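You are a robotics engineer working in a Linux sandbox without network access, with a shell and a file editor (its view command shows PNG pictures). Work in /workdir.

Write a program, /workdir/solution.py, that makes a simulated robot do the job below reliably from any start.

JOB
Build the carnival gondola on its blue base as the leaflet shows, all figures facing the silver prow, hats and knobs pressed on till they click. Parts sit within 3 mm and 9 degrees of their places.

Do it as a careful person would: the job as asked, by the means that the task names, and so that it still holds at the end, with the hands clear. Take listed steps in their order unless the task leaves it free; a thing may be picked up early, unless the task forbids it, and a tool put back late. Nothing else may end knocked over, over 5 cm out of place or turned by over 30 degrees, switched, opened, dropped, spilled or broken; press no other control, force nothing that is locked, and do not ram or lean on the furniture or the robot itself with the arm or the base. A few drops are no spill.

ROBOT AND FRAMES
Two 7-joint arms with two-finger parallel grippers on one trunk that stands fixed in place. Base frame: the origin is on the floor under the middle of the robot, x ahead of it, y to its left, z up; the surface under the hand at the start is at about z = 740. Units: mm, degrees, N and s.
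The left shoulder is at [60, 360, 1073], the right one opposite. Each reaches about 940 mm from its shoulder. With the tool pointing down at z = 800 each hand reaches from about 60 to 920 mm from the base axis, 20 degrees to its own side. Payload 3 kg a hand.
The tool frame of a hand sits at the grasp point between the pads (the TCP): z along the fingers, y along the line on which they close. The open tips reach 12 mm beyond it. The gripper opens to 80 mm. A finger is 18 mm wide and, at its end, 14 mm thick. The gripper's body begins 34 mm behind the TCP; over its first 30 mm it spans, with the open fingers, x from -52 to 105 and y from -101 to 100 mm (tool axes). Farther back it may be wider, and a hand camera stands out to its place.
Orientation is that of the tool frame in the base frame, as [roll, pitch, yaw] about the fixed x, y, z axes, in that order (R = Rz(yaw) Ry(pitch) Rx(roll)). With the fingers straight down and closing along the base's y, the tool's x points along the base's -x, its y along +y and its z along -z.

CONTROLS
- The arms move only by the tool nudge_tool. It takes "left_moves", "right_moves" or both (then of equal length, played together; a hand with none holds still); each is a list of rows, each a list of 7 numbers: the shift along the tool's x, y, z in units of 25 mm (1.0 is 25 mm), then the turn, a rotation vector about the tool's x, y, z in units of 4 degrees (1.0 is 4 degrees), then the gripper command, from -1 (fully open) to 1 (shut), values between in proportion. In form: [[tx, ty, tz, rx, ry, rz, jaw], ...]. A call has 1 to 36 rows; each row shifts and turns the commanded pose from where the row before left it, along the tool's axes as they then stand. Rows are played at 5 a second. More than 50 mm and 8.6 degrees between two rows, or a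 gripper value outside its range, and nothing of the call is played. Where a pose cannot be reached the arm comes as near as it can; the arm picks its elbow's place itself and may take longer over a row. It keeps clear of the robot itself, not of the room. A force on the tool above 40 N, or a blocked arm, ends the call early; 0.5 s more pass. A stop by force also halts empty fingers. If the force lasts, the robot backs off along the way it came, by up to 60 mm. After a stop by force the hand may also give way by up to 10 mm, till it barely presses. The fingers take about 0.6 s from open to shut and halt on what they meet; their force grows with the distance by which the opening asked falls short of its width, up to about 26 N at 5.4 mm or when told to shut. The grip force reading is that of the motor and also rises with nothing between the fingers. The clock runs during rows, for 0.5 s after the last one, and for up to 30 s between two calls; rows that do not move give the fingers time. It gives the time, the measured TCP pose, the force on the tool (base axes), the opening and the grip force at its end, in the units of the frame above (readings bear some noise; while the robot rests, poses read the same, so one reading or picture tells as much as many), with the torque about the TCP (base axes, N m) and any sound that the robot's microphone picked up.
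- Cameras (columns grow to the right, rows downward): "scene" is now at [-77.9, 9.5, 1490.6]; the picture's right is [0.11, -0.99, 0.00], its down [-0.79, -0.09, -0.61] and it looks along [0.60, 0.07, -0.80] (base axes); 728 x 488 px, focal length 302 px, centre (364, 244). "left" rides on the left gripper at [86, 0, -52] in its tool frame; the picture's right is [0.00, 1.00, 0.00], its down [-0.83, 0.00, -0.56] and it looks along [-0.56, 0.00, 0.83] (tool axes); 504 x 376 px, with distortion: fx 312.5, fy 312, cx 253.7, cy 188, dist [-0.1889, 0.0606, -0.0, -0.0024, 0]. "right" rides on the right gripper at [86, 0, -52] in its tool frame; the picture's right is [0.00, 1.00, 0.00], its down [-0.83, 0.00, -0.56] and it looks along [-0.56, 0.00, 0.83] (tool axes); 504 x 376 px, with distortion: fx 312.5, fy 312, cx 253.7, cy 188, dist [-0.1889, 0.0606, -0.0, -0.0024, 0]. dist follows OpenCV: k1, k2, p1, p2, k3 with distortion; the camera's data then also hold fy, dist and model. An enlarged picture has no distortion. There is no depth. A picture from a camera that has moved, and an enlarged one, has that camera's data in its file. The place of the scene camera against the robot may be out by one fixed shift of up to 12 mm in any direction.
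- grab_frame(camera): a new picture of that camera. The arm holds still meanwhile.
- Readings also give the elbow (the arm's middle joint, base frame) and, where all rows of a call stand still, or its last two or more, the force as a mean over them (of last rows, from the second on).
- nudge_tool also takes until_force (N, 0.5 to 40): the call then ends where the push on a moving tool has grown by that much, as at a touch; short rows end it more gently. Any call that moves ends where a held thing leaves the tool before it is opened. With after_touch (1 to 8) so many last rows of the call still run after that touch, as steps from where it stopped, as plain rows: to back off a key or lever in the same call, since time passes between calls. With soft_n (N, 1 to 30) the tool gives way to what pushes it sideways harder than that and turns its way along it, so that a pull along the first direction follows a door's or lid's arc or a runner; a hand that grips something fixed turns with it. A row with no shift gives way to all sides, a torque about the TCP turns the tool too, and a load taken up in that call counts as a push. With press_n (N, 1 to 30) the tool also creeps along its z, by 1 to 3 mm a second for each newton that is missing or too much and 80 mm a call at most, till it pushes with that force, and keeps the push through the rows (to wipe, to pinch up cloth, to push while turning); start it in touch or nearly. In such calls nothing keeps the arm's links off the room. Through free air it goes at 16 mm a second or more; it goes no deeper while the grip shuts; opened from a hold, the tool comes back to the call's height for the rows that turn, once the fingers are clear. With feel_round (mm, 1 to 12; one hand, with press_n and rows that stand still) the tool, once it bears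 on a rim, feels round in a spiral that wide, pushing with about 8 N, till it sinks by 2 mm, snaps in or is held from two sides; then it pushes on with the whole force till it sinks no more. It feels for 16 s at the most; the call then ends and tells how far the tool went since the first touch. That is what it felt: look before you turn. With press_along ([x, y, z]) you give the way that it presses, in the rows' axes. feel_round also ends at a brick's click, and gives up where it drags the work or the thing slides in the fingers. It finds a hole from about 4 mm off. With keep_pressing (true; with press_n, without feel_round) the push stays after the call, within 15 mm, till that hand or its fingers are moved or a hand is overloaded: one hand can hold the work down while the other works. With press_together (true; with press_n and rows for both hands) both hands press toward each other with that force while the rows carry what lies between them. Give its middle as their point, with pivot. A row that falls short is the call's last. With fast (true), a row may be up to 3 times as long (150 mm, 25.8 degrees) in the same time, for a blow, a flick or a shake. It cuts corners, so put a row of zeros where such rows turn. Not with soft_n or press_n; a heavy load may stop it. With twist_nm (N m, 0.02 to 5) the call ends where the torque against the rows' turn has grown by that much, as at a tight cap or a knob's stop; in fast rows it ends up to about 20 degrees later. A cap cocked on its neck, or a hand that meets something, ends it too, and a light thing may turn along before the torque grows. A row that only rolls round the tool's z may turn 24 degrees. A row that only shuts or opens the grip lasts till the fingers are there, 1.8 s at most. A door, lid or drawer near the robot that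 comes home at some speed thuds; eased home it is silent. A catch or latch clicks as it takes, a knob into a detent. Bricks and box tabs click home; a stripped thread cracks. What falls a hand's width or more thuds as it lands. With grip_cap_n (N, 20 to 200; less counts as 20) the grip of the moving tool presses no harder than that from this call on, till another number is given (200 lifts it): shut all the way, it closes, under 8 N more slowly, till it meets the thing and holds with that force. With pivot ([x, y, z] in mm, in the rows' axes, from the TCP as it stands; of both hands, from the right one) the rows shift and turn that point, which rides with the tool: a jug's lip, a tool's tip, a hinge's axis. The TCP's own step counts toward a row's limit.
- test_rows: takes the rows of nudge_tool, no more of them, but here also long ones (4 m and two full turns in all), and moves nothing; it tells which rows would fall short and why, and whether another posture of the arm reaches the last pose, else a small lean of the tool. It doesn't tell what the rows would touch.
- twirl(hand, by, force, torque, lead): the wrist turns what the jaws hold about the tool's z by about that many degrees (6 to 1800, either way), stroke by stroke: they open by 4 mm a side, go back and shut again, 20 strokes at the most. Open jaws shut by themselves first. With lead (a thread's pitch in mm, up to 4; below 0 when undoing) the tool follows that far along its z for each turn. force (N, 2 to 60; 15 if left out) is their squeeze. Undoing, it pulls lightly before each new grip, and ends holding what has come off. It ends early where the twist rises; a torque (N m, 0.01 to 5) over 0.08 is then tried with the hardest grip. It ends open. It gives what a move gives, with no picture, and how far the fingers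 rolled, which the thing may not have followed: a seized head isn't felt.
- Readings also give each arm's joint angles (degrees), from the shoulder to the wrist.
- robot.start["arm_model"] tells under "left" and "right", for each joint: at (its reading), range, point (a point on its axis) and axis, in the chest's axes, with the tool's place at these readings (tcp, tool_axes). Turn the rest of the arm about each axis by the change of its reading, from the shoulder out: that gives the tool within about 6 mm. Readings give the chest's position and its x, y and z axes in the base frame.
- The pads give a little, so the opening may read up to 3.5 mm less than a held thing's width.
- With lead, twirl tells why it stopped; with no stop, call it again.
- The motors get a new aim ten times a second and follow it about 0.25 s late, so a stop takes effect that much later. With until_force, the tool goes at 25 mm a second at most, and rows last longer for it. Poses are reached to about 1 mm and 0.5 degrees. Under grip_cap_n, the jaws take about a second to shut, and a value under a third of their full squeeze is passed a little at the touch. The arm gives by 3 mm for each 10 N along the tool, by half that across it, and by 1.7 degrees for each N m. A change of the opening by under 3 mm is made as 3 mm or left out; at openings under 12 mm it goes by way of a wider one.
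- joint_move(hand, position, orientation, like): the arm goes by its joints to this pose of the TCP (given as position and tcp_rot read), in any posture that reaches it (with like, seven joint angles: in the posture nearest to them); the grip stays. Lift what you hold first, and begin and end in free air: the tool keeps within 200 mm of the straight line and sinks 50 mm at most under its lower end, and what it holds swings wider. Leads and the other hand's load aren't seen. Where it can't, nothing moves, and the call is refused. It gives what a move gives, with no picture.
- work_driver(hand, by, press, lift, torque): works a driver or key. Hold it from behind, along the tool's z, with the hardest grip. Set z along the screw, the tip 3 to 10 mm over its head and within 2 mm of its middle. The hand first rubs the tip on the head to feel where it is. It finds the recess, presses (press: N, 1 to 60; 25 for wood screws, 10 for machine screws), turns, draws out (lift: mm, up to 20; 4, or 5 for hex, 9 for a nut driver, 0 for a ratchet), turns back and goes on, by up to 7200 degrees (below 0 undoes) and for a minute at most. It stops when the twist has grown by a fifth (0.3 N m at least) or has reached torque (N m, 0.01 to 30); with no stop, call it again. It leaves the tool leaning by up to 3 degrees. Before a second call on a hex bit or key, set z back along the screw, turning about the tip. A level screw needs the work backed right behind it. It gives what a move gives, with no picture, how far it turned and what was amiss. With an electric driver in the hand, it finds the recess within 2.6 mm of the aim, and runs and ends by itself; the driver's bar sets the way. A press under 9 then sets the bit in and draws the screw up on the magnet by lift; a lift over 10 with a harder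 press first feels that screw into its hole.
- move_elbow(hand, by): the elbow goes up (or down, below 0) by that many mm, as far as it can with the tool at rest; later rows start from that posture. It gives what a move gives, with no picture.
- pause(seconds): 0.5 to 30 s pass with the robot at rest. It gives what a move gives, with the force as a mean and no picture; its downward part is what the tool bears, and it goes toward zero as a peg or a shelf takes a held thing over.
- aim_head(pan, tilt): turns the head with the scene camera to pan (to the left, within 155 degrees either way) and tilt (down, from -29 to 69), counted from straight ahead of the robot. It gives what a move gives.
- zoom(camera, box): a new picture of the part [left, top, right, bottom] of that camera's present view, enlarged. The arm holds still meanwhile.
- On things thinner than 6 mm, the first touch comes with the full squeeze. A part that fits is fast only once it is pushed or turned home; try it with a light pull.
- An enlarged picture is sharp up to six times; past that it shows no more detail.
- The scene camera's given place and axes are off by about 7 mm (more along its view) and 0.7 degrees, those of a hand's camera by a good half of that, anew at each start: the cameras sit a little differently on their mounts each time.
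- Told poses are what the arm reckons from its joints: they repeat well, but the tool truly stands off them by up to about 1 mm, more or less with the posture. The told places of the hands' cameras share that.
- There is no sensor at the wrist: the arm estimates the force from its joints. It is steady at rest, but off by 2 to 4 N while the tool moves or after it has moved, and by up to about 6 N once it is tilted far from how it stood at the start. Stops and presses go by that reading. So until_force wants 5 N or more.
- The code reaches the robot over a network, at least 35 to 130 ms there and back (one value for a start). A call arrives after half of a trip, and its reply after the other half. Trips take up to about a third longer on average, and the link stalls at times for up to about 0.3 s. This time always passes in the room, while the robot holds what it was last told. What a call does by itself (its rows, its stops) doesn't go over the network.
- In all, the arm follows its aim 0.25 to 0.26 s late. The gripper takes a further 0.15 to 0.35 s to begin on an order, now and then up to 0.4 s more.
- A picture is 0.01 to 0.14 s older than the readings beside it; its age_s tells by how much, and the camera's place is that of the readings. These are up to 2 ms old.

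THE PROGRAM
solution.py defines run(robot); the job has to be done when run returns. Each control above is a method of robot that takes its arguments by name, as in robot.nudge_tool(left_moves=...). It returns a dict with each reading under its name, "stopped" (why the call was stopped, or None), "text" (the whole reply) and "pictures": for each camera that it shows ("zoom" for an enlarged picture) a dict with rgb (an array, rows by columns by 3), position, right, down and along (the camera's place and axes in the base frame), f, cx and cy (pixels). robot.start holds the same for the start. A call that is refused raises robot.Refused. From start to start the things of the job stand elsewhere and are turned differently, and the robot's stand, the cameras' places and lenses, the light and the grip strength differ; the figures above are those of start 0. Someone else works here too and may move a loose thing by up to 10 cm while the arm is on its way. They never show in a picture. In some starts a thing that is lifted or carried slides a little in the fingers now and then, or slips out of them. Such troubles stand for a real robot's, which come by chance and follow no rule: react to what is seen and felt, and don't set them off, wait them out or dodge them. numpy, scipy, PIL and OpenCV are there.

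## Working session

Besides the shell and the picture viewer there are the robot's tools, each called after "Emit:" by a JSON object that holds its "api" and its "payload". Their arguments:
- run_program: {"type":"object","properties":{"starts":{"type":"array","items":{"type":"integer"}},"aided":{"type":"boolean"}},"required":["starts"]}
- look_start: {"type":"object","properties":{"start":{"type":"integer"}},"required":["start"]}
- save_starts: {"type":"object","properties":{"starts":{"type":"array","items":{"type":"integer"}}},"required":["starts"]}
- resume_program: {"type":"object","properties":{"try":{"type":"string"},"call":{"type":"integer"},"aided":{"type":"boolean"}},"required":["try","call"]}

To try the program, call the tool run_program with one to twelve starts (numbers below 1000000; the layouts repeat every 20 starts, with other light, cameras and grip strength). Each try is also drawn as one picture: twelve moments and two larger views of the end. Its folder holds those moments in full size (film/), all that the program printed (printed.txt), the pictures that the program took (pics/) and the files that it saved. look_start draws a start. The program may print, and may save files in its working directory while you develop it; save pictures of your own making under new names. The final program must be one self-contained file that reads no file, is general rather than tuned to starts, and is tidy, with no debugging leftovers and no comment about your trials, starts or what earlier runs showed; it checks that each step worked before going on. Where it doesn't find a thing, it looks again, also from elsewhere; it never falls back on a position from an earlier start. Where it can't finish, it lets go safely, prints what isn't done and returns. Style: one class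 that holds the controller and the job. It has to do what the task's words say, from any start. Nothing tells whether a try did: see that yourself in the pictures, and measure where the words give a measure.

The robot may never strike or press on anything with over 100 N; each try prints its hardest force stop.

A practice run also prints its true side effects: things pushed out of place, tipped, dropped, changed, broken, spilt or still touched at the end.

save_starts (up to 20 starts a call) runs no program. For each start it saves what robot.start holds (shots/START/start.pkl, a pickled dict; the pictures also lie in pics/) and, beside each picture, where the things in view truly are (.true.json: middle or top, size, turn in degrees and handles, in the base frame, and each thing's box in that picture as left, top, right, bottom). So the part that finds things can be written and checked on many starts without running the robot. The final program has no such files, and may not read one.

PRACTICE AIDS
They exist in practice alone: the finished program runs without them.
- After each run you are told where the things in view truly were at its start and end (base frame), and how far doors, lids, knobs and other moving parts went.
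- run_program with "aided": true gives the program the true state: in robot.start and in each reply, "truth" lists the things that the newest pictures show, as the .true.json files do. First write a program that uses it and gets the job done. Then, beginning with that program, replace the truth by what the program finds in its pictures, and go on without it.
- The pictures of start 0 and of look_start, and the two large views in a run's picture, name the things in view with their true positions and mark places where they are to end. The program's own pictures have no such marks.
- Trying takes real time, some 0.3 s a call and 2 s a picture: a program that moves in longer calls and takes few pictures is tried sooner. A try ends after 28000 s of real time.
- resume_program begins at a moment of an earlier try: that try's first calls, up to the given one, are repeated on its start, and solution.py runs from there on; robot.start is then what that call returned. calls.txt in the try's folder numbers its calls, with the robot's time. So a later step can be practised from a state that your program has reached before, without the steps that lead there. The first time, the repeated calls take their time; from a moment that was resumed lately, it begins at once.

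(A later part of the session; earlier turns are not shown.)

```bash
cd /workdir && sed -n 274,612p src/6_job.py
```

```text
        for x, y in ((-20, 90), (-110, 60), (-70, 180)):
            self.travel(hand, shift(*self.base.pose[:3, 3] + [x, side * y, 260]) @ turn(z=-90 * side) @ DOWN @ turn(y=30))
            hand.mount = MOUNT
            match = self.calibrate(hand)
            print("calib", match)  #D
            if match > 0.4:
                return self.picture(hand, around(self.base, 20))
        raise RuntimeError(f"the {hand.name} camera does not show the fingers as it should")

    def get_ready(self):
        """Measures the base with both hands, and by it where the head's camera stands."""
        overview = self.find_base()
        views = [self.view_base(hand) for hand in self.hands]
        guess = Record(name="base", mesh=BASE_ON_BOARD, pose=self.base.pose)
        for view in views:
            view.scene = view.grippers[view.eye.name]
        poses = [shift(z=z) @ guess.pose @ turn(z=way) for z in range(-24, 25, 8) for way in (-1.5, 0, 1.5)]
        _, guess.pose = seek(views, guess, poses, grid(2, 30, 30, 4), 0.5)[0]
        fit(views, [(guess, leeway(5, [0.02, 0.02, 1]))], [([view], STAND) for view in views], reaches=np.geomspace(6, 1, 10))
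        print("base", guess.pose[:3, 3], np.array([edge_match(view, guess) for view in views]))  #D
        if min(edge_match(view, guess) for view in views) < 0.35:
            raise RuntimeError("the base is not clearly to be seen")
        self.set_base(guess.pose)
        self.table = self.base.pose[2, 3] - 26.8
        overview.camera = self.base.pose @ inv(overview.base) @ overview.camera
        fit([overview], [], [([overview], leeway(12, 1))], lambda view: [self.base, self.board], np.geomspace(8, 2, 6))
        self.head.camera, self.base.done = overview.camera, True

    # finding the parts

    def find_leaflet(self):
        view = self.picture(self.head, apply(self.base.pose, [(x, y, z) for x in (-350, 350) for y, z in ((120, -27), (420, 260))]))
        poses = [self.base.pose @ shift(0, 200, -27) @ turn(z=way) for way in range(60, 121, 2)]
        _, self.leaflet.pose = seek([view], self.leaflet, poses, grid(3, 200, 100, 0) @ self.base.pose[:3, :3].T, 0.25)[0]
        fit([view], [(self.leaflet, leeway([8, 8, 0.1], [0.02, 0.02, 2]))], reaches=np.geomspace(10, 2, 6))

    def ground(self, part):
        return relief([thing for thing in self.things(part) if thing.name in ("board", "base", "hull")], 0, self.table)

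    def free_areas(self, view):
        """The pixels of a view that show nothing known: first on the table, then in the hull."""
        x, y, _ = apply(inv(self.base.pose), on_level(view, np.indices(view.size).T, self.table + 15)).T
        table = ((x > -580) & (x < 440) & (y > -290) & (y < 330)).T
        hulls = [thing for thing in self.things() if thing.name == "hull"]
        others = self.things(self.base, self.board, *hulls) + [body for hand in self.hands for body in self.gripper(hand)]
        known = silhouette(view, *others) | (paint_map(view.rgb, "water") > 0.5)
        for body in [self.board, *hulls]:
            known[tuple(outline(view, body, 20000)[1].round().astype(int).T[::-1])] = 1
        known, hull = (cv2.dilate(mask, np.ones((5, 5))) for mask in (known, silhouette(view, *hulls)))
        return table > (known | hull), hull > known

    def candidates(self, view, part):
        """Likenesses and poses of what could be the part in a view, the likeliest places first."""
        eye, view = view.eye, shrunk(view, on_level(view, view.size / 2, self.table), 600, 1.4)
        places = [self.base.pose @ shift(*HOLDERS[part.name], -12)] if part.name in HOLDERS else []
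        if part.parent.done and part.views:
            places.append(part.parent.pose @ part.seat)
        for pose in places:
            yield from fitted([view], part, seek([view], part, [pose], grid(1, 5, 5, 0), density_for(part)), 1)
        for free in self.free_areas(view):
            for place in sightings(view, part, free):
                reach = 8 + 1.4 * part.mesh.radius
                close = view if eye is self.head else self.picture(eye, place + circle(reach, 0))
                yield best(resting_at(close, part, place, self.ground(part)))

    def spot(self, view, parts):
        """Looks all over a view for those of the parts whose places are not known, the large ones first."""
        for part in sorted(parts, key=lambda part: -part.mesh.radius):
            if part.pose is None:
                found = [(FAINTLY - 0.06 * (view.eye is self.head), None)]
                for score, pose in self.candidates(view, part):
                    if all(np.linalg.norm(apply(pose, part.mesh.middle) - miss) > 15 for _, miss, _, _ in part.misses):
                        found.append((score, pose))
                    if found[-1][0] > (CLEARLY + FAIRLY) / 2:
                        break
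                print("   spot", part.name, np.array([score for score, _ in found[1:]]))  #D
                part.pose = best(found)[1]

    def blocked(self, eye, points, *left_out):
        """The share of the points that things on the table or a loaded hand hide from the eye."""
        loaded = [hand for hand in self.hands if hand.load]
        if any(behind_arm(hand.arm, self.joints(hand), eye, points.mean(0)) for hand in loaded):
            return 1.0
        return hidden(eye, points, self.things(*left_out) + [body for hand in loaded for body in self.gripper(hand)]).mean()

    def inspect(self, parts):
        """Measures parts from two or three sides with the cameras on the hands."""
        def drawback(part, eye):
            middle = middle_of(part)
            points = apply(part.pose, part.mesh.skin[part.mesh.skin[:, 2] > part.depth][:32]) + circle(5, 3, sides=32)
            sameness = sum(max(0, 1 - angle(eye - middle, view.camera[:3, 3] - middle) / 50) for view in part.views)
            return 5 * self.blocked(eye, points, part) + 4 * sameness + 8 * max(0, 0.4 - broadside(part, eye))

        def in_sight(hand, part):
            eye, pixels = self.camera(hand)[:3, 3], self.lens_pixels(hand, around(part, 12))
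            return (np.linalg.norm(middle_of(part) - eye) < 380 and drawback(part, eye) < 1
                    and np.all((pixels > 0) & (pixels < np.array(hand.lens["rgb"].shape[1::-1]) * [1, 0.68])))

        for part in parts:
            part.views = []
        for part in sorted(parts, key=lambda part: -part.mesh.radius):
            for count in (2, 3):
                while len(part.views) < count:
                    hand = self.take_stand(self.hands, middle_of(part), (45, 62), (280,), lambda eye: drawback(part, eye))
                    for other in parts:
                        if other is part or (len(other.views) < 2 and in_sight(hand, other)):
                            other.views.append(self.picture(hand, around(other, 14), 1.8))
                score, pose = recognise(part.views, part, 20, self.ground(part))
                print("   inspect", part.name, count, round(score, 2), pv(pose))  #D
                if score > CLEARLY:
                    break
            if score > FAIRLY:
                part.pose, part.measured = pose, True
            else:
                part.misses.append((score, middle_of(part), pose, part.views))
                self.forget(part)

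    def overviews(self):
        """Views of the table, first from the head, then from the hands, beginning where a part was last seen."""
        for hand in self.hands:
            self.park(hand)
        if self.leaflet.pose is None:
            self.find_leaflet()
        yield self.picture(self.head, apply(self.base.pose, [(x, y, z) for x in (-540, 440) for y, z in ((-280, -27), (230, 20))]), 4.5)
        spots = apply(self.base.pose, [(x, y, -16) for x in (-360, -140, 80, 300) for y in (-140, 60)])
        first = spots[0] if self.last_seen is None else np.r_[self.last_seen[:2], spots[0, 2]]
        for target in sorted([first, first, *spots], key=lambda spot: np.linalg.norm(spot - first)):
            sight = [*self.random.normal(0, 0.3, 2), 1]
            hand = self.take_stand(self.hands, target, (65, 80), (340,), lambda eye: angle(eye - target, sight) / 10)
            yield self.picture(hand, target + oblong(280, 280, 0), 1.8)

    def locate(self, parts):
        """Measures the parts, searching the table for those that are not where they were thought to be.

        If the search shows a part nowhere clearly, it is taken to be where it was seen best."""
        for part in parts:
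            part.misses = []
        overviews = self.overviews()
        while True:
            self.inspect([part for part in parts if part.pose is not None and not part.measured])
            lost = [part for part in parts if not part.measured]
            view = lost and next(overviews, None)
            if not view:
                break
            self.spot(view, lost)
        for part in lost:
            if not part.misses or best(part.misses)[0] < FAINTLY:
                raise RuntimeError(f"the {part.name} is not to be seen")
            _, _, part.pose, part.views = best(part.misses)
            part.measured = True
        self.last_seen = None

    # choosing a grip

    def reliefs(self, *left_out):
        things = self.things(*left_out) + [self.surroundings]
        return {margin: relief(things, margin, self.table) for margin in (1, 2, 4, 7, 12, 20)}

    def room(self, tool, grip, reliefs, inner=None):
        """The cost, the tool's pose and the opening with which a hand has room for a grip, or None.

        With inner, the reliefs without the part that is to be gripped, the tool may be set higher."""
        slack = grip.slack if inner else 0
        least = max(0, 1 + sunk((inner or reliefs)[1], [tool], finger_probes(grip.width + 3))[0])
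        for cramp, spare, margin, palm_margin in OPENINGS if least <= slack else ():
            rise = max(least, 1 + sunk(reliefs[margin], [tool], finger_probes(grip.width + spare))[0],
                       palm_margin / 2 + 2 + sunk(reliefs[palm_margin], [tool], PALM_PROBES)[0])
            if rise <= slack and grip.width + spare <= 80:
                return Record(cost=cramp + rise / 10, tool=shift(z=rise) @ tool, opening=grip.width + spare)
        return None

    def effort(self, hand, tools, reliefs):
        """How awkward each pose of the tool is for an arm; infinite where the arm cannot take it."""
        joints, awkward = postures(hand.arm, tools)
        return np.where(arm_sunk(reliefs[20], hand.arm, joints) > -12, np.inf, awkward + [slant(tool) for tool in tools])

    def plan(self, part, goals, holds):
        """The best way for one hand to take a part to one of the goals with one of the holds, or None."""
        holds = [(tool, grip) for tool, grip in holds if handy(tool, 25) and handy(goals[0] @ inv(part.pose) @ tool, 12)]
        if not holds:
            return None
        outer, inner = self.reliefs(), self.reliefs(part)
        picks = [(effort + grip.cost + 3 * abs(tool[2, 1]), slant(goals[0] @ inv(part.pose) @ tool), hand, tool, grip)
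                 for hand in self.hands
                 for effort, (tool, grip) in zip(self.effort(hand, [tool for tool, _ in holds], outer), holds)]
        chosen = Record(cost=30)
        for cost, least, hand, tool, grip in sorted(picks, key=lambda pick: pick[0] + pick[1]):
            start = cost + least < chosen.cost - 0.15 and self.room(tool, grip, outer, inner)
            if not start or cost + least + start.cost > chosen.cost - 0.15:
                continue
            hold = inv(start.tool) @ part.pose
            tools = goals @ inv(hold)
            costs = cost + start.cost + self.effort(hand, tools, inner)
            for k in np.argsort(costs):
                end = costs[k] < chosen.cost - 0.1 and self.room(tools[k], grip, inner)
                if end and costs[k] + end.cost < chosen.cost:
                    chosen = Record(cost=costs[k] + end.cost, hand=hand, hold=hold, grip=grip,
                                    opening=start.opening, release=end.opening, goal=goals[k])
        return chosen if chosen.cost < 30 else None

    def plan_direct(self, part):
        return self.plan(part, self.goals(part), fitting_holds(part))

    def free_places(self, part):
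        """Places on the board with room round them, the roomiest first."""
        top = self.base.pose[2, 3] - 16
        heights = relief(self.things(part), 0, self.table)
        room = cv2.distanceTransform(np.uint8(heights < top + 1), cv2.DIST_L2, 3)
        places = apply(self.base.pose, grid(20, 340, 100, 0) + [0, -90, -16])
        worth = np.minimum(height_at(room, places) - part.mesh.radius, 110) - np.linalg.norm(places - [560, 0, top], axis=1) / 10
        chosen = []
        for place in places[np.argsort(-worth)]:
            if len(chosen) < 2 and all(np.linalg.norm(place - other) > 200 for other in chosen):
                chosen.append(place)
        return chosen

    def set_aside(self, part, pose):
        """Poses in which a part, tilted as in this pose, just touches the board at free places."""
        turned = frame(pose[:3, :3]) @ shift(*-part.mesh.middle)
        height = 0.7 - apply(turned, part.mesh.corners)[:, 2].min()
        return np.array([shift(*place + height * UP) @ turn(z=way) @ turned
                         for place in self.free_places(part) for way in range(0, 360, 30)])

    def plan_upright(self, part):
        """A way to stand a part on its foot at a free place."""
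        return part.name not in HOLDERS and self.plan(part, self.set_aside(part, np.eye(4)), fitting_holds(part))

    def plan_haul(self, part):
        """A way to lay a part at a free place, turned so that it can be gripped better."""
        options = []
        for pose in self.set_aside(part, part.pose):
            laid = Record(**{**vars(part), "pose": pose})
            onward = self.plan_direct(laid) or self.plan_upright(laid)
            if onward:
                options.append((onward.cost, pose[None]))
        holds = hauling_holds(part)
        plans = (self.plan(part, goals, holds) for _, goals in sorted(options, key=lambda option: option[0]))
        return next(filter(None, plans), None)

    def plan_clear(self, part):
        """A way to get a part away from what is round it."""
        return self.plan(part, self.set_aside(part, part.pose), hauling_holds(part))

    def approaches(self, hand, part, holds, outer, inner):
        """Plans for those of the holds on a part that a hand can take."""
        efforts = self.effort(hand, [tool for tool, _ in holds], outer) if holds else []
        for effort, (tool, grip) in zip(efforts, holds):
            room = effort < 4 and self.room(tool, grip, outer, inner)
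            if room:
                yield Record(cost=effort + grip.cost + room.cost, hand=hand, hold=inv(room.tool) @ part.pose, grip=grip,
                             opening=room.opening, release=room.opening, goal=part.pose)

    def meeting(self, lifting, seating, heights):
        """The easiest pose of a part before the base in which both hands can hold it, or None."""
        place = shift(self.base.pose[0, 3] - 90, 0, self.table + 200)
        poses = place @ ATTITUDES @ lifting.hold
        sides = [(poses @ inv(plan.hold))[:, 1:3, 2] * [np.sign(plan.hand.arm.points[0, 1]), 1] for plan in (lifting, seating)]
        poses = poses[np.all(np.hstack(sides) < 0.2, axis=1)]
        costs, joints = 0, []
        for plan in (lifting, seating):
            tools = poses @ inv(plan.hold)
            posture, awkward = postures(plan.hand.arm, tools)
            low = np.maximum(sunk(heights, tools, PALM_PROBES[::5]), arm_sunk(heights, plan.hand.arm, posture)) > -20
            costs += np.where(low, np.inf, awkward + postures(plan.hand.arm, tools @ shift(z=-APART), posture)[1])
            joints += [plan.hand.arm, posture]
        room = arm_gaps(*joints, with_hands=False)
        costs += np.where(room < 10, np.inf, 20 / room.clip(1))
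        return poses[costs.argmin()] if costs.min() < 8 else None

    def plan_handover(self, part):
        """A way to lift a part as it lies and to pass it to the other hand, which can then seat it."""
        outer, inner = self.reliefs(), self.reliefs(part)
        seated = [Record(**{**vars(part), "pose": goal}) for goal in self.goals(part)[::1 + part.symmetry // 5]]
        holds, pairs = hauling_holds(part), []
        for hand in self.hands:
            seatings = [plan for end in seated for plan in self.approaches(hand.other, end, fitting_holds(end), inner, inner)]
            pairs += itertools.product(self.approaches(hand, part, holds, outer, inner), seatings)
        options, heights = [], relief(self.things(part) + [self.surroundings], 20, self.table + 52)
        for lifting, seating in sorted(pairs, key=lambda pair: pair[0].cost + pair[1].cost):
            if len(options) < 25 and fingers_apart(lifting, seating):
                room = hands_gap(lifting, seating)
                options += [(lifting.cost + seating.cost + 15 / min(room, 16), lifting, seating)] * bool(room > 3)
        for _, lifting, seating in sorted(options, key=lambda option: option[0]):
            lifting.goal, lifting.onward = self.meeting(lifting, seating, heights), seating
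            if lifting.goal is not None:
                return lifting
        return None

    # handling

    def goals(self, part):
        return np.array(spins(part, part.parent.pose @ part.seat))

    def withdraw(self, hand, way, *legs):
        """Takes the hand one way, to distances from where it is, each with the mm for a row."""
        if not self.glide(hand, *((shift(*distance * way) @ hand.aim, mm) for distance, mm in legs)):
            raise RuntimeError(self.reading["stopped"])

    def grasp(self, part, plan, way, distance):
        """Brings the fingers round a part from a distance that way, and shuts them."""
        hand = plan.hand
        feel = 2.5 * (plan.grip.slack < 2)
        tool = shift(*-feel * way) @ part.pose @ inv(plan.hold)
        legs = (distance - 8, 4), (4 + feel, 4), (0, 1.2)
        if not self.glide(hand, *((shift(*left * way) @ tool, mm) for left, mm in legs), until_force=9):
            if gap(hand.aim, tool)[0] > 3 + feel:
                self.withdraw(hand, way, (distance, 4))
                raise RuntimeError(f"the fingers met something beside the {part.name}")
            self.withdraw(hand, way, (0.6, 1))
        opening = hand.jaw
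        self.set_jaw(hand, 0)
        print("   grip", self.width(hand), plan.grip.width, pv(inv(tool) @ self.tool(hand)))  #D
        if not 0.55 * plan.grip.width < self.width(hand) < plan.grip.width + 2.5:
            self.set_jaw(hand, opening)
            self.withdraw(hand, way, (distance, 4))
            raise RuntimeError(f"the fingers missed the {part.name}")
        hand.load, hand.hold, part.clicked = part, inv(self.tool(hand)) @ part.pose, False

    def pick(self, part, plan):
        hand, tool = plan.hand, part.pose @ inv(plan.hold)
        height = max(apply(part.pose, part.mesh.corners)[:, 2].max() + 22 - tool[2, 3], 30)
        part.measured = False
        self.set_jaw(hand, plan.opening)
        self.travel(hand, shift(z=height) @ tool)
        view, guess = self.picture(hand, around(part, 5)), body_at(part, part.pose)
        fit([view, *part.views], [(guess, leeway([2, 2, 0.4], 2))], [([old], STAND) for old in part.views],
            reaches=np.geomspace(2.5, 0.25, 8))
        print("   pregrasp", round(likeness([view], part, guess.pose), 2), middle_of(guess) - middle_of(part))  #D
        SHOW([view], [guess], "pre")  #D
        if likeness([view], part, guess.pose) < FAINTLY:
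            raise RuntimeError(f"the {part.name} is not where it was")
        part.pose = nearest_spin(part, guess.pose, part.pose)
        self.grasp(part, plan, UP, height)
        self.withdraw(hand, UP, (18, 3), (height + 10, 10))

    def hand_over(self, part, lifting):
        """Passes a held part to the other hand and seats it with that."""
        giver, taker, seating = lifting.hand, lifting.hand.other, lifting.onward
        tool = lifting.goal @ inv(seating.hold)
```

```bash
cd /workdir && cat src/2_models.py; cat src/4_arm.py
```

```text
# ------------------------------------------------------------------------------------------- parts


def ball(radius, z, low, high, paint):
    return lathe([(radius * np.cos(a), z + radius * np.sin(a)) for a in np.radians(np.linspace(low, high, 8))], paint)


def square_peg(low, x):
    return post([(6, 6, low), (6, 6, low + 8.5), (4, 4, low + 10)], "wood", x)


def round_peg(radius, low, high, x=0.0, y=0.0):
    return lathe([(radius, low), (radius, high - 1.5), (radius - 1, high)], "wood", x, y)


def tabbed(length, outline, paint):
    """A plate with a chamfered tab at its foot."""
    return (plate([(-length / 2, 1.5), (length / 2, 1.5)] + outline, 4, paint)
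            + post([(length - 2, 2, 0), (length, 4, 1.49)], paint))


def base_shell():
    holes = [circle(5.75, 0, -35, 47), circle(5.75, 0, 40, 47), oblong(16.4, 4.5, 0, -140, -46)]
    return (block(350, 130, -16, 0, "water") + sum(map(opening, holes), [])
            + round_peg(3, 0, 8, -72, -8) + round_peg(4.5, 0, 8, 72, -8))


def board_shell():
    """The board with the strips that hold the base and with the holders, in the frame of the base."""
    shell = block(820, 320, -27, -16, "wood", 0, -75)
    for side in (-1, 1):
        shell += block(120, 10, -16, -10, "wood", 0, 71 * side) + block(10, 80, -16, -10, "wood", 181 * side)
    return shell + sum((block(38, 22, -16, 1, "wood", x, y) for x, y in HOLDERS.values()), [])


def hull_shell():
    stations = [0, 30, 60, 88, 110, 128, 141, 150]
    beams = [24.9, 24.6, 22.9, 19.4, 15.1, 10.4, 6.2, 2.9]
    decks = [24, 24.2, 25.6, 28.7, 32.5, 36.6, 40.2, 43]
    keels = [0, 0, 0, 0, 4.7, 13.8, 22.9, 30.5]

    def section(x, floor=None):
        beam, deck, keel = (np.interp(abs(x), stations, values) for values in (beams, decks, keels))
        well = 17 if abs(x) < 55 else 0.6 * beam
        side = [(0.72 * beam, keel), (beam + 0.55, deck - 1), (beam, deck), (well, deck), (well, floor or deck)]
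        return [(x, y, z) for y, z in side] + [(x, -y, z) for y, z in side[::-1]]

    def mouth(length, width, x):
        return opening([(u, v, np.interp(abs(u), stations, decks)) for u, v, _ in oblong(length, width, 0, x)])

    def paint(point):
        return "trim" if abs(point[1]) > np.interp(abs(point[0]), stations, beams) + 0.1 else "black"

    ends = [52] + stations[2:]
    sections = ([section(-x) for x in ends[::-1]] + [section(x, 8) for x in (-52, -30, 0, 30, 52)]
                + [section(x) for x in ends])
    return (loft(sections, paint) + mouth(14.5, 4.5, -119) + mouth(14.5, 4.5, 119) + mouth(6.6, 6.6, 85)
            + block(24, 24, 24, 31, "red", -80) + square_peg(31, -80) + block(4, 34, 8, 14, "black", -19)
            + cap(oblong(69, 34, 8.02, 17.5), "red") + square_peg(8, 28))


def comb_shell():
    teeth = [(x, z + 5 * k) for k in range(6) for x, z in ((9, 22), (19, 22.6), (19, 25), (9, 25))]
    return tabbed(14, [(7, 14), *teeth, (10, 53), (24, 55), (25, 64), (19, 72), (8, 76), (-2, 74), (-6, 68), (0, 63),
                       (1, 56), (0, 47), (-8, 46), (-8, 43.5), (0, 42), (-1, 26), (-7, 14)], "silver")


def curl_shell():
    def spoke(degrees):
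        return np.array([np.cos(np.radians(degrees)), np.sin(np.radians(degrees))])

    def spiral(degrees, out):
        share = (180 - degrees) / 270
        return [1.5, 43.9] + (11.05 - 2.55 * share - 1.25 * share ** 2 + out) * spoke(degrees)

    turns = np.linspace(160, -80, 13)
    return tabbed(14, [(7, 14), (1.25, 22.8), (-6.9, 43.8), *(spiral(a, -2.87) for a in turns),
                       *(spiral(-80, 0) + 2.87 * spoke(a) for a in (145, 190, 235)),
                       *(spiral(a, 2.87) for a in turns[::-1]), (-12.5, 43), (-5.55, 24.8), (-7, 14)], "gold")


def oar_shell():
    return tabbed(16, [(8, 13), (9, 13), (21, 35.2), (60.3, 81.1), (60.6, 83.8), (58.6, 86), (55.7, 85), (17.7, 40.6),
                       (16.6, 40.6), (-9, 13), (-8, 13)], "oak")


def seat_shell():
    return (post([(28, 31.3, 0), (30, 33.3, 1.3), (30, 33.3, 12)], "red") + square_peg(12, 3)
            + block(5.7, 32.9, 12, 40.2, "red", -12.2) + block(5.8, 33.4, 40.2, 42.7, "gold", -12.2))


def lantern_shell():
    return (post([(4, 4, 0), (6, 6, 1.5), (6, 6, 27)], "gold")
            + lathe([(6.8, 27), (6.8, 28.3), (6.5, 28.3), (6.5, 40.2), (7.45, 40.2), (7.45, 41.8), (1.3, 47.6)], "gold"))


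def figure_shell(dress, mask, crown):
    def band(low, high, start, end, paint):
        rings = [[apply(shift(z=37) @ turn(z=a) @ turn(y=-rise), [radius, 0, 0])
                  for radius, way in ((8.9, 1), (8.4, -1)) for a in np.linspace(start, end, 11)[::way]]
                 for rise in np.linspace(low, high, 1 + round((high - low) / 16))]
        return loft(rings, paint)

    shell = lathe([(9.3, 0), (10, 1), (9.93, 13), (8.8, 24), (7.3, 27.9), (4.5, 30)], dress)
    for y in (-3.25, 3.25):
        shell += placed(shift(0, y, 38.4) @ turn(y=90), loft([circle(1, z, sides=8) for z in (7.4, 8.5)], "black"))
    return (shell + ball(8.55, 37, -60, 61, "skin") + band(-38, 50.3, 80, 280, "hair")
            + (band(-9.5, 26.6, -70, 70, mask) if mask else []) + crown)


def straw_hat_shell():
    return lathe([(13, 0), (13, 1.5), (7.5, 1.5), (7.5, 4.85), (7.5, 9.3), (6.9, 10)],
                 lambda point: "red" if 2 < point[2] < 4.85 else "straw") + socket(circle(3.3, 0))


def black_hat_shell():
    brim = [apply(turn(z=corner) @ shift(13.4) @ turn(z=a), [2.4, 0, 0])
            for corner in (0, 120, 240) for a in (-60, -20, 20, 60)]
    return (loft([brim, brim + 5 * UP], "black") + lathe([(6.45, 5), (6.45, 8.9), (4.95, 10.9)], "black")
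            + socket(circle(3.3, 0)))


def pole_shell(paint):
    return (lathe([(4.5, 0), (5.5, 1.5), (5.5, 14), (5.5, 104.5)], lambda point: paint if 15 < point[2] < 104 else "white")
            + round_peg(2.2, 104.5, 110))


def knob_shell():
    return (lathe([(5.95, 0), (6.95, 1), (6.95, 9), (5.5, 12.4), (2.5, 15), (0.6, 17.9)], "gold")
            + socket(circle(3.3, 0)))


def finger_shell():
    """One finger, with its pad on the plane y = 0."""
    def sections(rows):
        return [oblong(2 * half, outer - inner, z, 0, (inner + outer) / 2) for half, inner, outer, z in rows]

    return (loft(sections([(8.8, -0.05, 9.39, -5.02), (8.61, -0.05, 9.48, 10.28)]), "black")
            + loft(sections([(10.48, 17.39, 25.11, -22), (8.8, 7.76, 15.43, -5.02), (8.8, 9.4, 14.34, -5.01),
                             (8.61, 9.49, 14.26, 10.28)]), "white")
            + loft(sections([(8.5, 0, 14, 10.3), (6.5, 0, 14, 12)]), "plain")
            + loft(sections([(10.5, 17.4, 26, -34), (10.5, 17.4, 26, -22.1)]), "plain"))


def palm_shell():
    """The gripper's body with its camera and the wrist's last link."""
    return (block(40, 202, -100, -34, "plain") + block(62, 64, -107, -88, "plain")
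            + block(26, 32, -80, -45, "plain", -39) + block(60, 14, -95, -64, "plain", 55)
            + placed(shift(92.5, 0, -64.5) @ turn(y=-34), block(25, 25, -12.5, 12.5, "plain"))
            + lathe([(46, -200), (46, -107)], "plain") + block(50, 190, -145, -105, "plain"))


def surroundings_shell():
    """Room that the arms leave to the wall and to other people's work beyond the holders."""
    return (block(2000, 60, -27, 700, "plain", 0, 490) + block(600, 260, -27, 75, "plain", 625, 338)
            + block(220, 230, -27, 20, "plain", 550, 95) + block(300, 500, -27, 70, "plain", 810, -40))


def leaflet_shell():
    """The stand, and on it the sheet with its drawing from above."""
    sheet = cap(oblong(298, 420, 1, 149), "white") + cap(oblong(52, 137, 2, 48, -126.5), "water")
    return plate([(0, 0), (193, 0), (143, 265), (141, 265)], 420, "plain") + placed(turn(y=-62), sheet)


def grip(point, width, ways, lean, slack=6.0, cost=0.0):
    """Where the middle of the pads goes on a part and how thick it is there. The fingers close level, in one
    of these ways (degrees about z; None for any); the tool may lean so far about that line and sit so much higher."""
    return Record(point=point, width=width, ways=ways, lean=lean, slack=slack, cost=cost)


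def kit():
    """The parts in the leaflet's order, each with its seat on its parent, the depth to which it goes in
    and the number of turns about z that look the same."""
    def part(name, shell, parent, seat, depth, symmetry, grips, clicks=False, usual=0.7):
        return Record(name=name, mesh=mesh(shell), pose=None, parent=parent, seat=shift(*seat), depth=depth,
                      symmetry=symmetry, grips=grips, clicks=clicks, usual=usual, views=[], misses=[],
                      measured=False, clicked=False, done=False)

    def jersey(point):
        return "red stripes" if point[2] > 13 else "white"

    across, along = (0, 180), (90, 270)
    beam = [grip((x, 0, 19), 50, across, 15, 3, abs(x) / 10) for x in (0, -15, 15, -30, 30)]
    shaft = [grip((x, 0, z), 4, across, 60, 4, x / 40) for x, z in ((7, 24), (27, 49), (38, 61), (49, 73))]
    backrest = [grip((-12.2, 0, 33), 5.7, along, 90, 4), grip((-12.2, 0, 31), 33, across, 90, 4, 0.3),
                grip((-7, 0, 31), 33, across, 90, 7, 1.0)]
    head = [grip((0, 0, 37), 17, None, 90, 4)]
    stem = [grip((0, 0, 85), 11, None, 90, 9)]
    drum = [grip((0, 0, 5.5), 14, None, 90, 7.5)]
    brim = [grip(apply(turn(z=way), (3.3, 0, 9)), 25, (way + 90, way + 270), 0, 3) for way in (0, 120, 240)]
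    spike, bun = round_peg(2.2, 44.5, 49.8), ball(3.96, 46.05, -25, 85, "hair")
    return [
        part("hull", hull_shell(), "base", (0, -8, 0), 8, 1, beam, usual=0.52),
        part("curl", curl_shell(), "hull", (-119, 0, 22), 14, 1, [grip((0.5, 0, 46), 4, across, 45)]),
        part("comb", comb_shell(), "hull", (119, 0, 22), 14, 1, [grip((7, 0, 56), 4, across, 45)]),
        part("seat", seat_shell(), "hull", (-36.5, 0, 8), 17, 1, backrest),
        part("lantern", lantern_shell(), "hull", (85, 0, 17), 12, 4, [grip((0, 0, 35), 14, None, 90, 7)]),
        part("gondolier", figure_shell(jersey, None, spike), "hull", (-80, 0, 31), 10, 1, head),
        part("lady", figure_shell("pink", "gold", bun), "seat", (3, 0, 12), 10, 1, head),
        part("gentleman", figure_shell("purple", "white", spike), "hull", (28, 0, 8), 10, 1, head),
        part("straw hat", straw_hat_shell(), "gondolier", (0, 0, 44), 6, ROUND,
             [grip((0, 0, 11), 15, None, 0, 3.5)], True),
        part("black hat", black_hat_shell(), "gentleman", (0, 0, 44), 6, 3,
             brim, True),
        part("oar", oar_shell(), "base", (-140, -46, -12), 12, 1, shaft),
        part("red pole", pole_shell("red stripes"), "base", (-35, 47, -12.5), 12.5, ROUND, stem, usual=0.57),
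        part("blue pole", pole_shell("blue stripes"), "base", (40, 47, -12.5), 12.5, ROUND, stem, usual=0.57),
        part("first knob", knob_shell(), "red pole", (0, 0, 104.5), 5.5, ROUND, drum, True),
        part("second knob", knob_shell(), "blue pole", (0, 0, 104.5), 5.5, ROUND, drum, True),
    ]


ROUND = 24
HOLDERS = {"curl": (240, -10), "comb": (240, 50), "oar": (232, -70), "lantern": (300, 50), "red pole": (345, 0),
           "blue pole": (345, -65)}
FINGER, PALM = mesh(finger_shell(), 3), mesh(palm_shell(), 10)


# -------------------------------------------------------------------------------------------- arms
# These functions take many poses, or many rows of joint angles, at once.

DOWN = np.diag([-1.0, 1.0, -1.0, 1.0])
MOUNT = frame(np.array([[0, 1, 0], [-0.8271, 0, -0.56205], [-0.56205, 0, 0.8271]]).T, (86.4, 0, -52.1))


def make_arm(model, chest):
    axes = unit(model["axis"]) @ chest[:3, :3].T
    skews = np.cross(np.eye(3), axes[:, None])
    tool = chest @ frame(Rotation.from_matrix(np.transpose(model["tool_axes"])).as_matrix(), model["tcp"])
    return Record(zero=np.radians(model["at"]), limits=np.radians(model["range"]), axes=axes, skews=skews,
                  squares=skews @ skews, points=apply(chest, model["point"]), tool=tool)


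def times(matrices, vectors):
    return (matrices @ vectors[..., None])[..., 0]


def forward(arm, joints):
    """The tool's poses, and a point on each joint's axis with its direction."""
    change = (joints - arm.zero)[..., None, None]
    links = np.tile(np.eye(4), (len(joints), 7, 1, 1))
    links[..., :3, :3] += np.sin(change) * arm.skews + (1 - np.cos(change)) * arm.squares
    links[..., :3, 3] = arm.points - times(links[..., :3, :3], arm.points)
    for k in range(1, 7):
        links[:, k] = links[:, k - 1] @ links[:, k]
    turns = links[..., :3, :3]
    return links[:, 6] @ arm.tool, times(turns, arm.points) + links[..., :3, 3], times(turns, arm.axes)


def strain(arm, joints):
    """How far each joint is from where it is at ease: upper arm unrolled, all well inside their ranges."""
    low, high = arm.limits.T
    return 4 * (joints - np.clip(joints, low + 0.4, high - 0.4)) + joints * [0, 0, 1, 0, 0.15, 0, 0]


def postures(arm, poses, joints=None):
    """Joint angles that reach the poses with the elbow up, and how awkward they are (infinite if out of reach)."""
    poses = np.asarray(poses)
    low, high = arm.limits.T + [[0.1], [-0.1]]
    low[3] = np.radians(36)

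    def miss(tools):
        turns = Rotation.from_matrix(poses[:, :3, :3] @ tools[:, :3, :3].swapaxes(1, 2)).as_rotvec()
        return np.c_[(poses[:, :3, 3] - tools[:, :3, 3]) / 300, turns]

    ease = 0.3 if joints is None else 0.0
    if joints is None:
        wrists = poses[:, :3, 3] - 200 * poses[:, :3, 2] - arm.points[0]
        joints = np.tile([0, 0.2, 0, 2.0, 0, 0.95, -0.8], (len(poses), 1))
        joints[:, 0] = np.arctan2(wrists[:, 1], wrists[:, 0]) * np.sign(arm.axes[0, 2])
        tools, _, axes = forward(arm, joints)
        joints[:, 6] += (miss(tools)[:, 3:] * axes[:, 6]).sum(1)
    for step in range(28):
        joints = np.clip(joints, low, high)
        tools, points, axes = forward(arm, joints)
        error = miss(tools)
        slopes = np.concatenate([np.cross(axes, tools[:, None, :3, 3] - points) / 300, axes], 2)
        change = -strain(arm, joints) * ease * (step < 18)
        rest = error - times(slopes.swapaxes(1, 2), change)
        change += (slopes @ np.linalg.solve(slopes.swapaxes(1, 2) @ slopes + 1e-3 * np.eye(6), rest[..., None]))[..., 0]
        joints = joints + change / np.maximum(1.0, np.abs(change).max(1, keepdims=True) / 0.5)
    awkward = (strain(arm, joints) ** 2).sum(1) + 0.04 * (joints[:, 6] - arm.limits[6].mean()) ** 2
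    awkward += 6 * np.maximum(1.0 - joints[:, 3], 0) ** 2 + 2 * np.maximum(0.3 - joints[:, 5], 0) ** 2
    return joints, np.where((np.abs(error).max(1) < 2e-3) & (np.abs(joints[:, 2]) < 1.1), awkward, np.inf)


def arm_balls(arm, joints):
    """Centres and radii of balls that enclose the arm and, last of all, the hand."""
    tools, points, axes = forward(arm, joints)
    shoulder, upper, elbow, wrist, flange = points[:, [0, 2, 3, 4, 6]].swapaxes(0, 1)
    back, outward, up = np.sign(arm.points[0, 1]) * axes[:, 4:].swapaxes(0, 1)
    balls = [(shoulder, 100), ((shoulder + upper) / 2, 80), (upper, 90), (elbow, 105), (wrist + 270 * back, 70),
             (wrist + 180 * back - 15 * outward, 75), (wrist + 90 * back - 65 * outward, 65), (wrist, 60),
             (wrist - 75 * outward, 65), (flange + 150 * up, 58), (flange + 95 * up, 60)]
    for x, y, z, radius in ((0, 40, -130, 58), (0, -40, -130, 58), (0, 0, -65, 58), (0, 68, -67, 50),
                            (0, -68, -67, 50), (85, 0, -66, 32), (0, 36, -12, 36), (0, -36, -12, 36)):
        balls.append((tools[:, :3] @ [x, y, z, 1.0], radius))
    return np.stack([centre for centre, _ in balls], 1), np.array([radius for _, radius in balls])


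def arm_gaps(arm, joints, other_arm, other_joints, with_hands=True):
    """The room that each posture leaves to the other arm; that between the two hands may be left out."""
    centres, radii = arm_balls(arm, joints)
    others, other_radii = arm_balls(other_arm, np.atleast_2d(other_joints))
    gaps = np.linalg.norm(centres[:, :, None] - others[:, None], axis=3) - radii[:, None] - other_radii
    if not with_hands:
        gaps[:, 11:, 11:] = np.inf
    return gaps.min((1, 2))


def behind_arm(arm, joints, eye, point):
    """Whether an arm, its hand left out, stands between an eye and a point."""
    (centres,), radii = arm_balls(arm, joints[None])
    return np.any(np.linalg.norm(np.linspace(eye, point, 20)[:, None] - centres[:11], axis=2) < radii[:11])


# --------------------------------------------------------------------------------------- clearance
# A relief gives the height of things over each square mm of the table. What lies above it is clear,
# and so is the way straight up from there.

RELIEF_CORNER, RELIEF_SIZE = np.array([0, -800]), np.array([1200, 1600])


def relief_patch(body):
    """The corner and the heights of the relief of one body."""
    triangles = apply(body.pose, body.mesh.corners)[body.mesh.faces]
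    normals = body.mesh.normals @ body.pose[:3, :3].T
    corner = np.floor(triangles[..., :2].min((0, 1))).astype(int) - 32
    heights = np.zeros(np.ceil(triangles[..., :2].max((0, 1))).astype(int) + 33 - corner, np.float32)
    for triangle, normal in zip(triangles - [*corner, 0], normals):
        if normal[2] > 0.02:
            cells = np.round(triangle[:, :2]).astype(np.int32)
            low, high = cells.min(0), cells.max(0) + 1
            inside = cv2.fillConvexPoly(np.zeros(high - low, np.uint8), (cells - low)[:, ::-1], 1)
            x, y = np.ogrid[low[0]:high[0], low[1]:high[1]]
            z = (normal @ triangle[0] - normal[0] * x - normal[1] * y) / normal[2]
            window = heights[low[0]:high[0], low[1]:high[1]]
            window[:] = np.maximum(window, inside * z.clip(triangle[:, 2].min(), triangle[:, 2].max()))
    return corner, heights


def relief(bodies, margin, floor):
    """The relief of the bodies over a floor, each widened by a margin."""
    heights = np.full(RELIEF_SIZE, floor, np.float32)
    disc = (np.hypot(*np.mgrid[-margin:margin + 1, -margin:margin + 1]) < margin + 0.3).astype(np.uint8)
    for body in bodies:
        if getattr(body, "patch_pose", None) is not body.pose:
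            body.patch_corner, bare = relief_patch(body)
            body.patch_pose, body.patches = body.pose, {0: bare}
        if margin not in body.patches:
            body.patches[margin] = cv2.dilate(body.patches[0], disc)
        patch, start = body.patches[margin], body.patch_corner - RELIEF_CORNER
        low, high = np.maximum(start, 0), np.minimum(start + patch.shape, RELIEF_SIZE)
        if np.all(high > low):
            window = heights[tuple(map(slice, low, high))]
            np.maximum(window, patch[tuple(map(slice, low - start, high - start))], out=window)
    return heights


def height_at(heights, points):
    x, y = (np.clip((points[..., k] - (RELIEF_CORNER[k] - 0.5)).astype(np.int32), 0, RELIEF_SIZE[k] - 1) for k in (0, 1))
    return heights[x, y]


def sunk(heights, poses, points):
    """How deep the points, taken to each of the poses, dip into a relief; below 0 they are clear by so much."""
    clouds = (apply(pose, points) for pose in poses)
    return np.array([(height_at(heights, cloud) - cloud[:, 2]).max() for cloud in clouds])


def arm_sunk(heights, arm, joints):
    centres, radii = arm_balls(arm, joints)
    spokes = np.r_[circle(0.8, -0.6, sides=8), [-UP]]
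    cloud = centres[:, 3:11, None] + radii[3:11, None, None] * spokes
    return (height_at(heights, cloud) - cloud[..., 2]).max((1, 2))


def probes(shape, spacing):
    """Points along the sharp edges of a mesh and over its faces."""
    edges = shape.corners[shape.edges[shape.sharp]]
    along = [np.linspace(a, b, 2 + int(np.linalg.norm(b - a) / spacing)) for a, b in edges]
    return np.unique(np.vstack([shape.skin, shape.corners, *along]).round(1), axis=0)


def finger_poses(width):
    return [turn(z=side) @ shift(y=width / 2) for side in (0, 180)]


@functools.lru_cache
def finger_probes(width):
    return np.vstack([apply(pose, FINGER_PROBES) for pose in finger_poses(width)])


def fingers_apart(one, other):
    """Whether the fingertips of two hands that both hold a part keep out of each other's way."""
    x, y, z = np.abs(apply(shift(z=-3) @ one.hold @ inv(other.hold), finger_probes(other.grip.width)[::3])).T
    return not np.any((x < 12) & (z < 12) & (y > one.grip.width / 2 - 3) & (y < one.grip.width / 2 + 25))


def hands_gap(one, other):
    """The least room between two hands that both hold a part, while either of them opens and draws back."""
    def cloud(plan, spares, backs):
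        points = np.vstack([PALM_PROBES, *(finger_probes(plan.grip.width + spare) for spare in spares)])
        return np.vstack([apply(inv(plan.hold) @ shift(z=-back), points) for back in backs])

    trees = [(KDTree(cloud(staying, [0], [0])), leaving) for staying, leaving in ((one, other), (other, one))]
    return min(tree.query(cloud(leaving, (0, SPARE), (0, 10, 25)), distance_upper_bound=16)[0].min() for tree, leaving in trees)


SPARE = 16
FINGER_PROBES, PALM_PROBES = probes(FINGER, 2.5), probes(PALM, 7)
```

```bash
cd /workdir && cat dev/main.py; cat dev/rec.py; sed -n 215,245p runs/017_start40/calls.txt | cut -c1-260; cat dev/t.py; cat build.sh
```

```text
_N=[0]; os.makedirs('show',exist_ok=True)
def SHOW(views,bodies,label=''):
    ims=[]
    for v in views:
        sc=min(376/v.size[1],700/v.size[0]); im=cv2.resize(np.clip(v.rgb[:,:,::-1]*1.3,0,255).astype(np.uint8),None,fx=sc,fy=sc,interpolation=cv2.INTER_AREA)
        for b,c in zip(bodies,[(0,255,0),(255,255,0),(255,0,255),(255,0,255)]+[(0,255,0)]*20):
            for p in ((outline(v,b,400)[1]+.5)*sc-.5).round().astype(int): im[min(p[1],im.shape[0]-1),min(p[0],im.shape[1]-1)]=c
        ims.append(np.pad(im[::-1,::-1],[(0,377-im.shape[0]),(0,2),(0,0)]))
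    im=np.ascontiguousarray(np.hstack(ims)); _N[0]+=1
    cv2.putText(im,'%d %s %s'%(_N[0],bodies[0].name,label),(3,370),0,.6,(0,255,255),1); cv2.imwrite('show/%03d_%s.png'%(_N[0],bodies[0].name.replace(' ','')),im)
def sabotage(j,todo):
    """dev: lets a part fall once after it is picked. todo: name -> (height, tilt) at a free place, or ('seat', height, dx, dy)"""
    pick=j.pick
    def g(part,plan):
        pick(part,plan); s=todo.pop(part.name,None); hand=plan.hand
        if not s: return
        if s[0]=='seat': tool=shift(s[2],s[3],part.depth+s[1])@plan.goal@inv(hand.hold)
        else:
            T=np.array([shift(*p+s[0]*UP)@turn(z=w)@DOWN@turn(y=s[1])@turn(x=s[2]) for p in j.free_places(part)[:1] for w in range(10,360,40)])
            tool=T[postures(hand.arm,T)[1].argmin()]
        j.travel(hand,tool); hand.load=None; j.set_jaw(hand,60); j.forget(part); raise RuntimeError('SABOTAGE '+part.name)
    j.pick=g
def run(robot):
    sys.stdout=open('log.txt','w',buffering=1); cv2.setNumThreads(1)
    j=GondolaBuilder(Rec(robot)); only,todo=CASES.get(int(os.getcwd().split('start')[-1]),(None,{}))
    sabotage(j,todo)
    if only:
        add=j.add; j.add=lambda p:add(p) if p.name in only else None
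    try: j.build()
    except Exception: traceback.print_exc(file=sys.stdout)
    print('END not done:',[p.name for p in j.parts if not p.done and (not only or p.name in only)],'t',j.reading['t'],'cpu %.0f'%time.process_time())
    sys.stdout=sys.__stdout__; print(' '*3000)
import pickle,time,os,sys,traceback
np.set_printoptions(precision=2,suppress=True,linewidth=220)
def pv(T): return np.r_[T[:3,3],np.degrees(Rotation.from_matrix(T[:3,:3]).as_rotvec())]
class Rec:
    """records all calls; pictures are kept as PNG bytes"""
    def __init__(s,robot):
        s._r=robot; s.start=robot.start; s.Refused=robot.Refused; s._f=open('rec.pkl','wb'); s.n=0; s._put('start',{},robot.start)
    def _put(s,name,kw,o):
        if isinstance(o,dict):
            o=dict(o); o['pictures']={k:dict(p,rgb=cv2.imencode('.png',np.asarray(p['rgb'],np.uint8),[cv2.IMWRITE_PNG_COMPRESSION,1])[1]) for k,p in (o.get('pictures') or {}).items()}
        pickle.dump((name,kw,o),s._f); s._f.flush()
    def __getattr__(s,name):
        def call(**kw):
            s.n+=1
            try: o=getattr(s._r,name)(**kw)
            except s.Refused as e: s._put(name,kw,str(e)); print('   REFUSED',s.n,name,e); raise
            s._put(name,kw,o); s.last=o
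            extra=[l for l in o['text'].split('\n') if l and not l.startswith(('left_','right_','chest','head','t:','stops so far')) and 'joints allow' not in l] if name!='zoom' else []
            if extra: print('   #',s.n,name,extra)
            return o
        return call
215 388.8 s nudge_tool
216 390.3 s nudge_tool
217 391.4 s joint_move
218 392.4 s joint_move
219 393.2 s nudge_tool
220 395.0 s nudge_tool
221 397.0 s joint_move
222 399.5 s joint_move
223 402.4 s joint_move
224 403.5 s pause
225 403.6 s zoom
226 403.7 s zoom
227 403.8 s zoom
228 403.8 s zoom
229 407.0 s nudge_tool
230 408.2 s pause
231 408.2 s zoom
232 408.3 s zoom
233 408.4 s zoom
234 408.4 s zoom
235 415.8 s nudge_tool
236 417.2 s nudge_tool
237 419.1 s nudge_tool
238 420.3 s pause
239 420.3 s zoom
240 420.4 s zoom
241 420.4 s zoom
242 420.5 s zoom
243 423.8 s nudge_tool
244 425.3 s joint_move
245 426.4 s pause
import os,sys,pickle,glob,time,json
import numpy as np, cv2
np.set_printoptions(precision=2,suppress=True,linewidth=200)
for _f in sorted(glob.glob('/workdir/src/*.py')): exec(compile(open(_f).read(),_f,'exec'))
def told(p):
    return frame(Rotation.from_matrix(np.array([p['right'],p['down'],p['along']]).T).as_matrix(),p['position'])
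def toolpose(st,h): return frame(Rotation.from_euler('xyz',st[h+'_tcp_rot'],degrees=True).as_matrix(),st[h+'_position'])
def pv(T): return np.r_[T[:3,3],np.degrees(Rotation.from_matrix(T[:3,:3]).as_rotvec())]
def draw(v,bodies,others=(),sc=1,flip=True,label='',gain=1.0,n=500):
    im=cv2.resize(np.clip(v.rgb[:,:,::-1]*float(gain),0,255).astype(np.uint8),None,fx=sc,fy=sc,interpolation=cv2.INTER_CUBIC)
    for b in bodies:
        P,px,nr=outline(v,b,n)
        for p in ((px+.5)*sc-.5).round().astype(int): im[p[1],p[0]]=(0,255,0)
    if flip: im=np.ascontiguousarray(im[::-1,::-1])
    cv2.putText(im,label,(3,12),0,0.45,(0,255,255),1)
    return im
def sheet(ims,cols,out='/tmp/m.png'):
    h=max(i.shape[0] for i in ims); w=max(i.shape[1] for i in ims)
    M=np.zeros((-(-len(ims)//cols)*h,min(cols,len(ims))*w,3),np.uint8)
    for k,i in enumerate(ims): M[k//cols*h:k//cols*h+i.shape[0],k%cols*w:k%cols*w+i.shape[1]]=i
    cv2.imwrite(out,M)
def rect(v,T,xr,yr,s,grid=10,gain=1.3):
    """picture laid on the xy plane of T, y up"""
    X,Y=np.meshgrid(np.arange(xr[0],xr[1],1/s),np.arange(yr[1],yr[0],-1/s))
    px=project(v,apply(T,np.dstack([X,Y,0*X]))).astype(np.float32)
    im=np.clip(cv2.remap(v.rgb.astype(np.float32),px,None,cv2.INTER_CUBIC)[:,:,::-1]*gain,0,255).astype(np.uint8).copy()
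    if grid:
        for x in range(int(np.ceil(xr[0]/grid))*grid,int(xr[1]),grid):
            cv2.putText(im,str(x),(int((x-xr[0])*s)-6,10),0,.33,(0,255,255),1)
            for y in range(int(np.ceil(yr[0]/grid))*grid,int(yr[1]),grid): cv2.drawMarker(im,(round((x-xr[0])*s),round((yr[1]-y)*s)),(0,255,0),0,3)
        for y in range(int(np.ceil(yr[0]/grid))*grid,int(yr[1]),grid): cv2.putText(im,str(y),(0,int((yr[1]-y)*s)+3),0,.33,(0,255,255),1)
    return im

def calls(run):
    f=open('/workdir/runs/%s/rec.pkl'%run,'rb')
    while True:
        try: name,kw,o=pickle.load(f)
        except Exception: return
        if isinstance(o,dict): o['pictures']={k:dict(p,rgb=cv2.imdecode(p['rgb'],1)) for k,p in o['pictures'].items()}
        yield name,kw,o
class End(BaseException): pass
class Replay:
    class Refused(Exception): pass
    def __init__(s,run): s.it=calls(run); s.start=next(s.it)[2]; s.n=0; s.seen=[]
    def __getattr__(s,name):
        def call(**kw):
            s.n+=1
            try: n,k,o=next(s.it)
            except StopIteration: raise End('log over at %d %s'%(s.n,name))
            if n!=name: raise End('diverged at %d: %s, log has %s'%(s.n,name,n))
            s.seen.append((n,k,o))
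            if isinstance(o,str): raise s.Refused(o)
            s.last=o; return o
        return call
def RUN(k): return '010_start0' if k==0 else '011_start%d'%k if k<11 else '012_start%d'%k
def data(k): return pickle.load(open('/workdir/runs/%s/data.pkl'%RUN(k),'rb'))
TN={'gondola hull':'hull','red seat':'seat','pink lady figure':'lady','purple gentleman figure':'gentleman','striped gondolier figure':'gondolier','silver prow comb':'comb','gold stern curl':'curl','wooden oar':'oar','little lantern':'lantern','red striped pole':'red pole','blue striped pole':'blue pole','straw hat':'straw hat','black hat':'black hat','gold knob':'first knob'}
def mkview(d,scene=()): return make_view(d['rgb'],d['camera'],d['f'],d['centre'],scene,tools=d['tools'])
def ready(k,V=None):
    """builder after get_ready, replayed from the collection run"""
    r=Replay(RUN(k)); j=GondolaBuilder(r); j.travel=lambda *a,**kw:None; it=r.it
    def skip():
        for c in it:
            if c[0]=='joint_move' or (c[0]=='nudge_tool' and np.abs(np.array(list(c[1].values())[0])[:,:6]).max()>1e-6): j.note(c[2]); continue
            yield c
    r.it=skip(); pic=j.picture
    if V is not None: j.picture=lambda *a:(V.append(pic(*a)),V[-1])[1]
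    j.get_ready(); return j
def SHOW(*a): pass
def snap(path):
    st,a=pickle.load(open(path,'rb')); j=GondolaBuilder.__new__(GondolaBuilder); j.__dict__.update(st); j.robot=r=Replay.__new__(Replay); r.n=0; r.seen=[]
    r.it=iter(pickle.load(open(path+'.calls','rb')) if os.path.exists(path+'.calls') else []); return j,a
def thumb(v,bodies=(),w=460,h=345,**kw): return draw(v,bodies,sc=min(w/v.size[0],h/v.size[1]),**kw)
#!/bin/sh
# build.sh            : final build (lines ending in #D are dropped)
# build.sh dev/..py   : dev build
cd /workdir
if [ $# = 0 ]; then cat src/*.py | grep -v '#D$' > solution.py; else cat src/*.py "$@" > solution.py; fi
python -c "import ast;ast.parse(open('solution.py').read())"; wc -l solution.py
```

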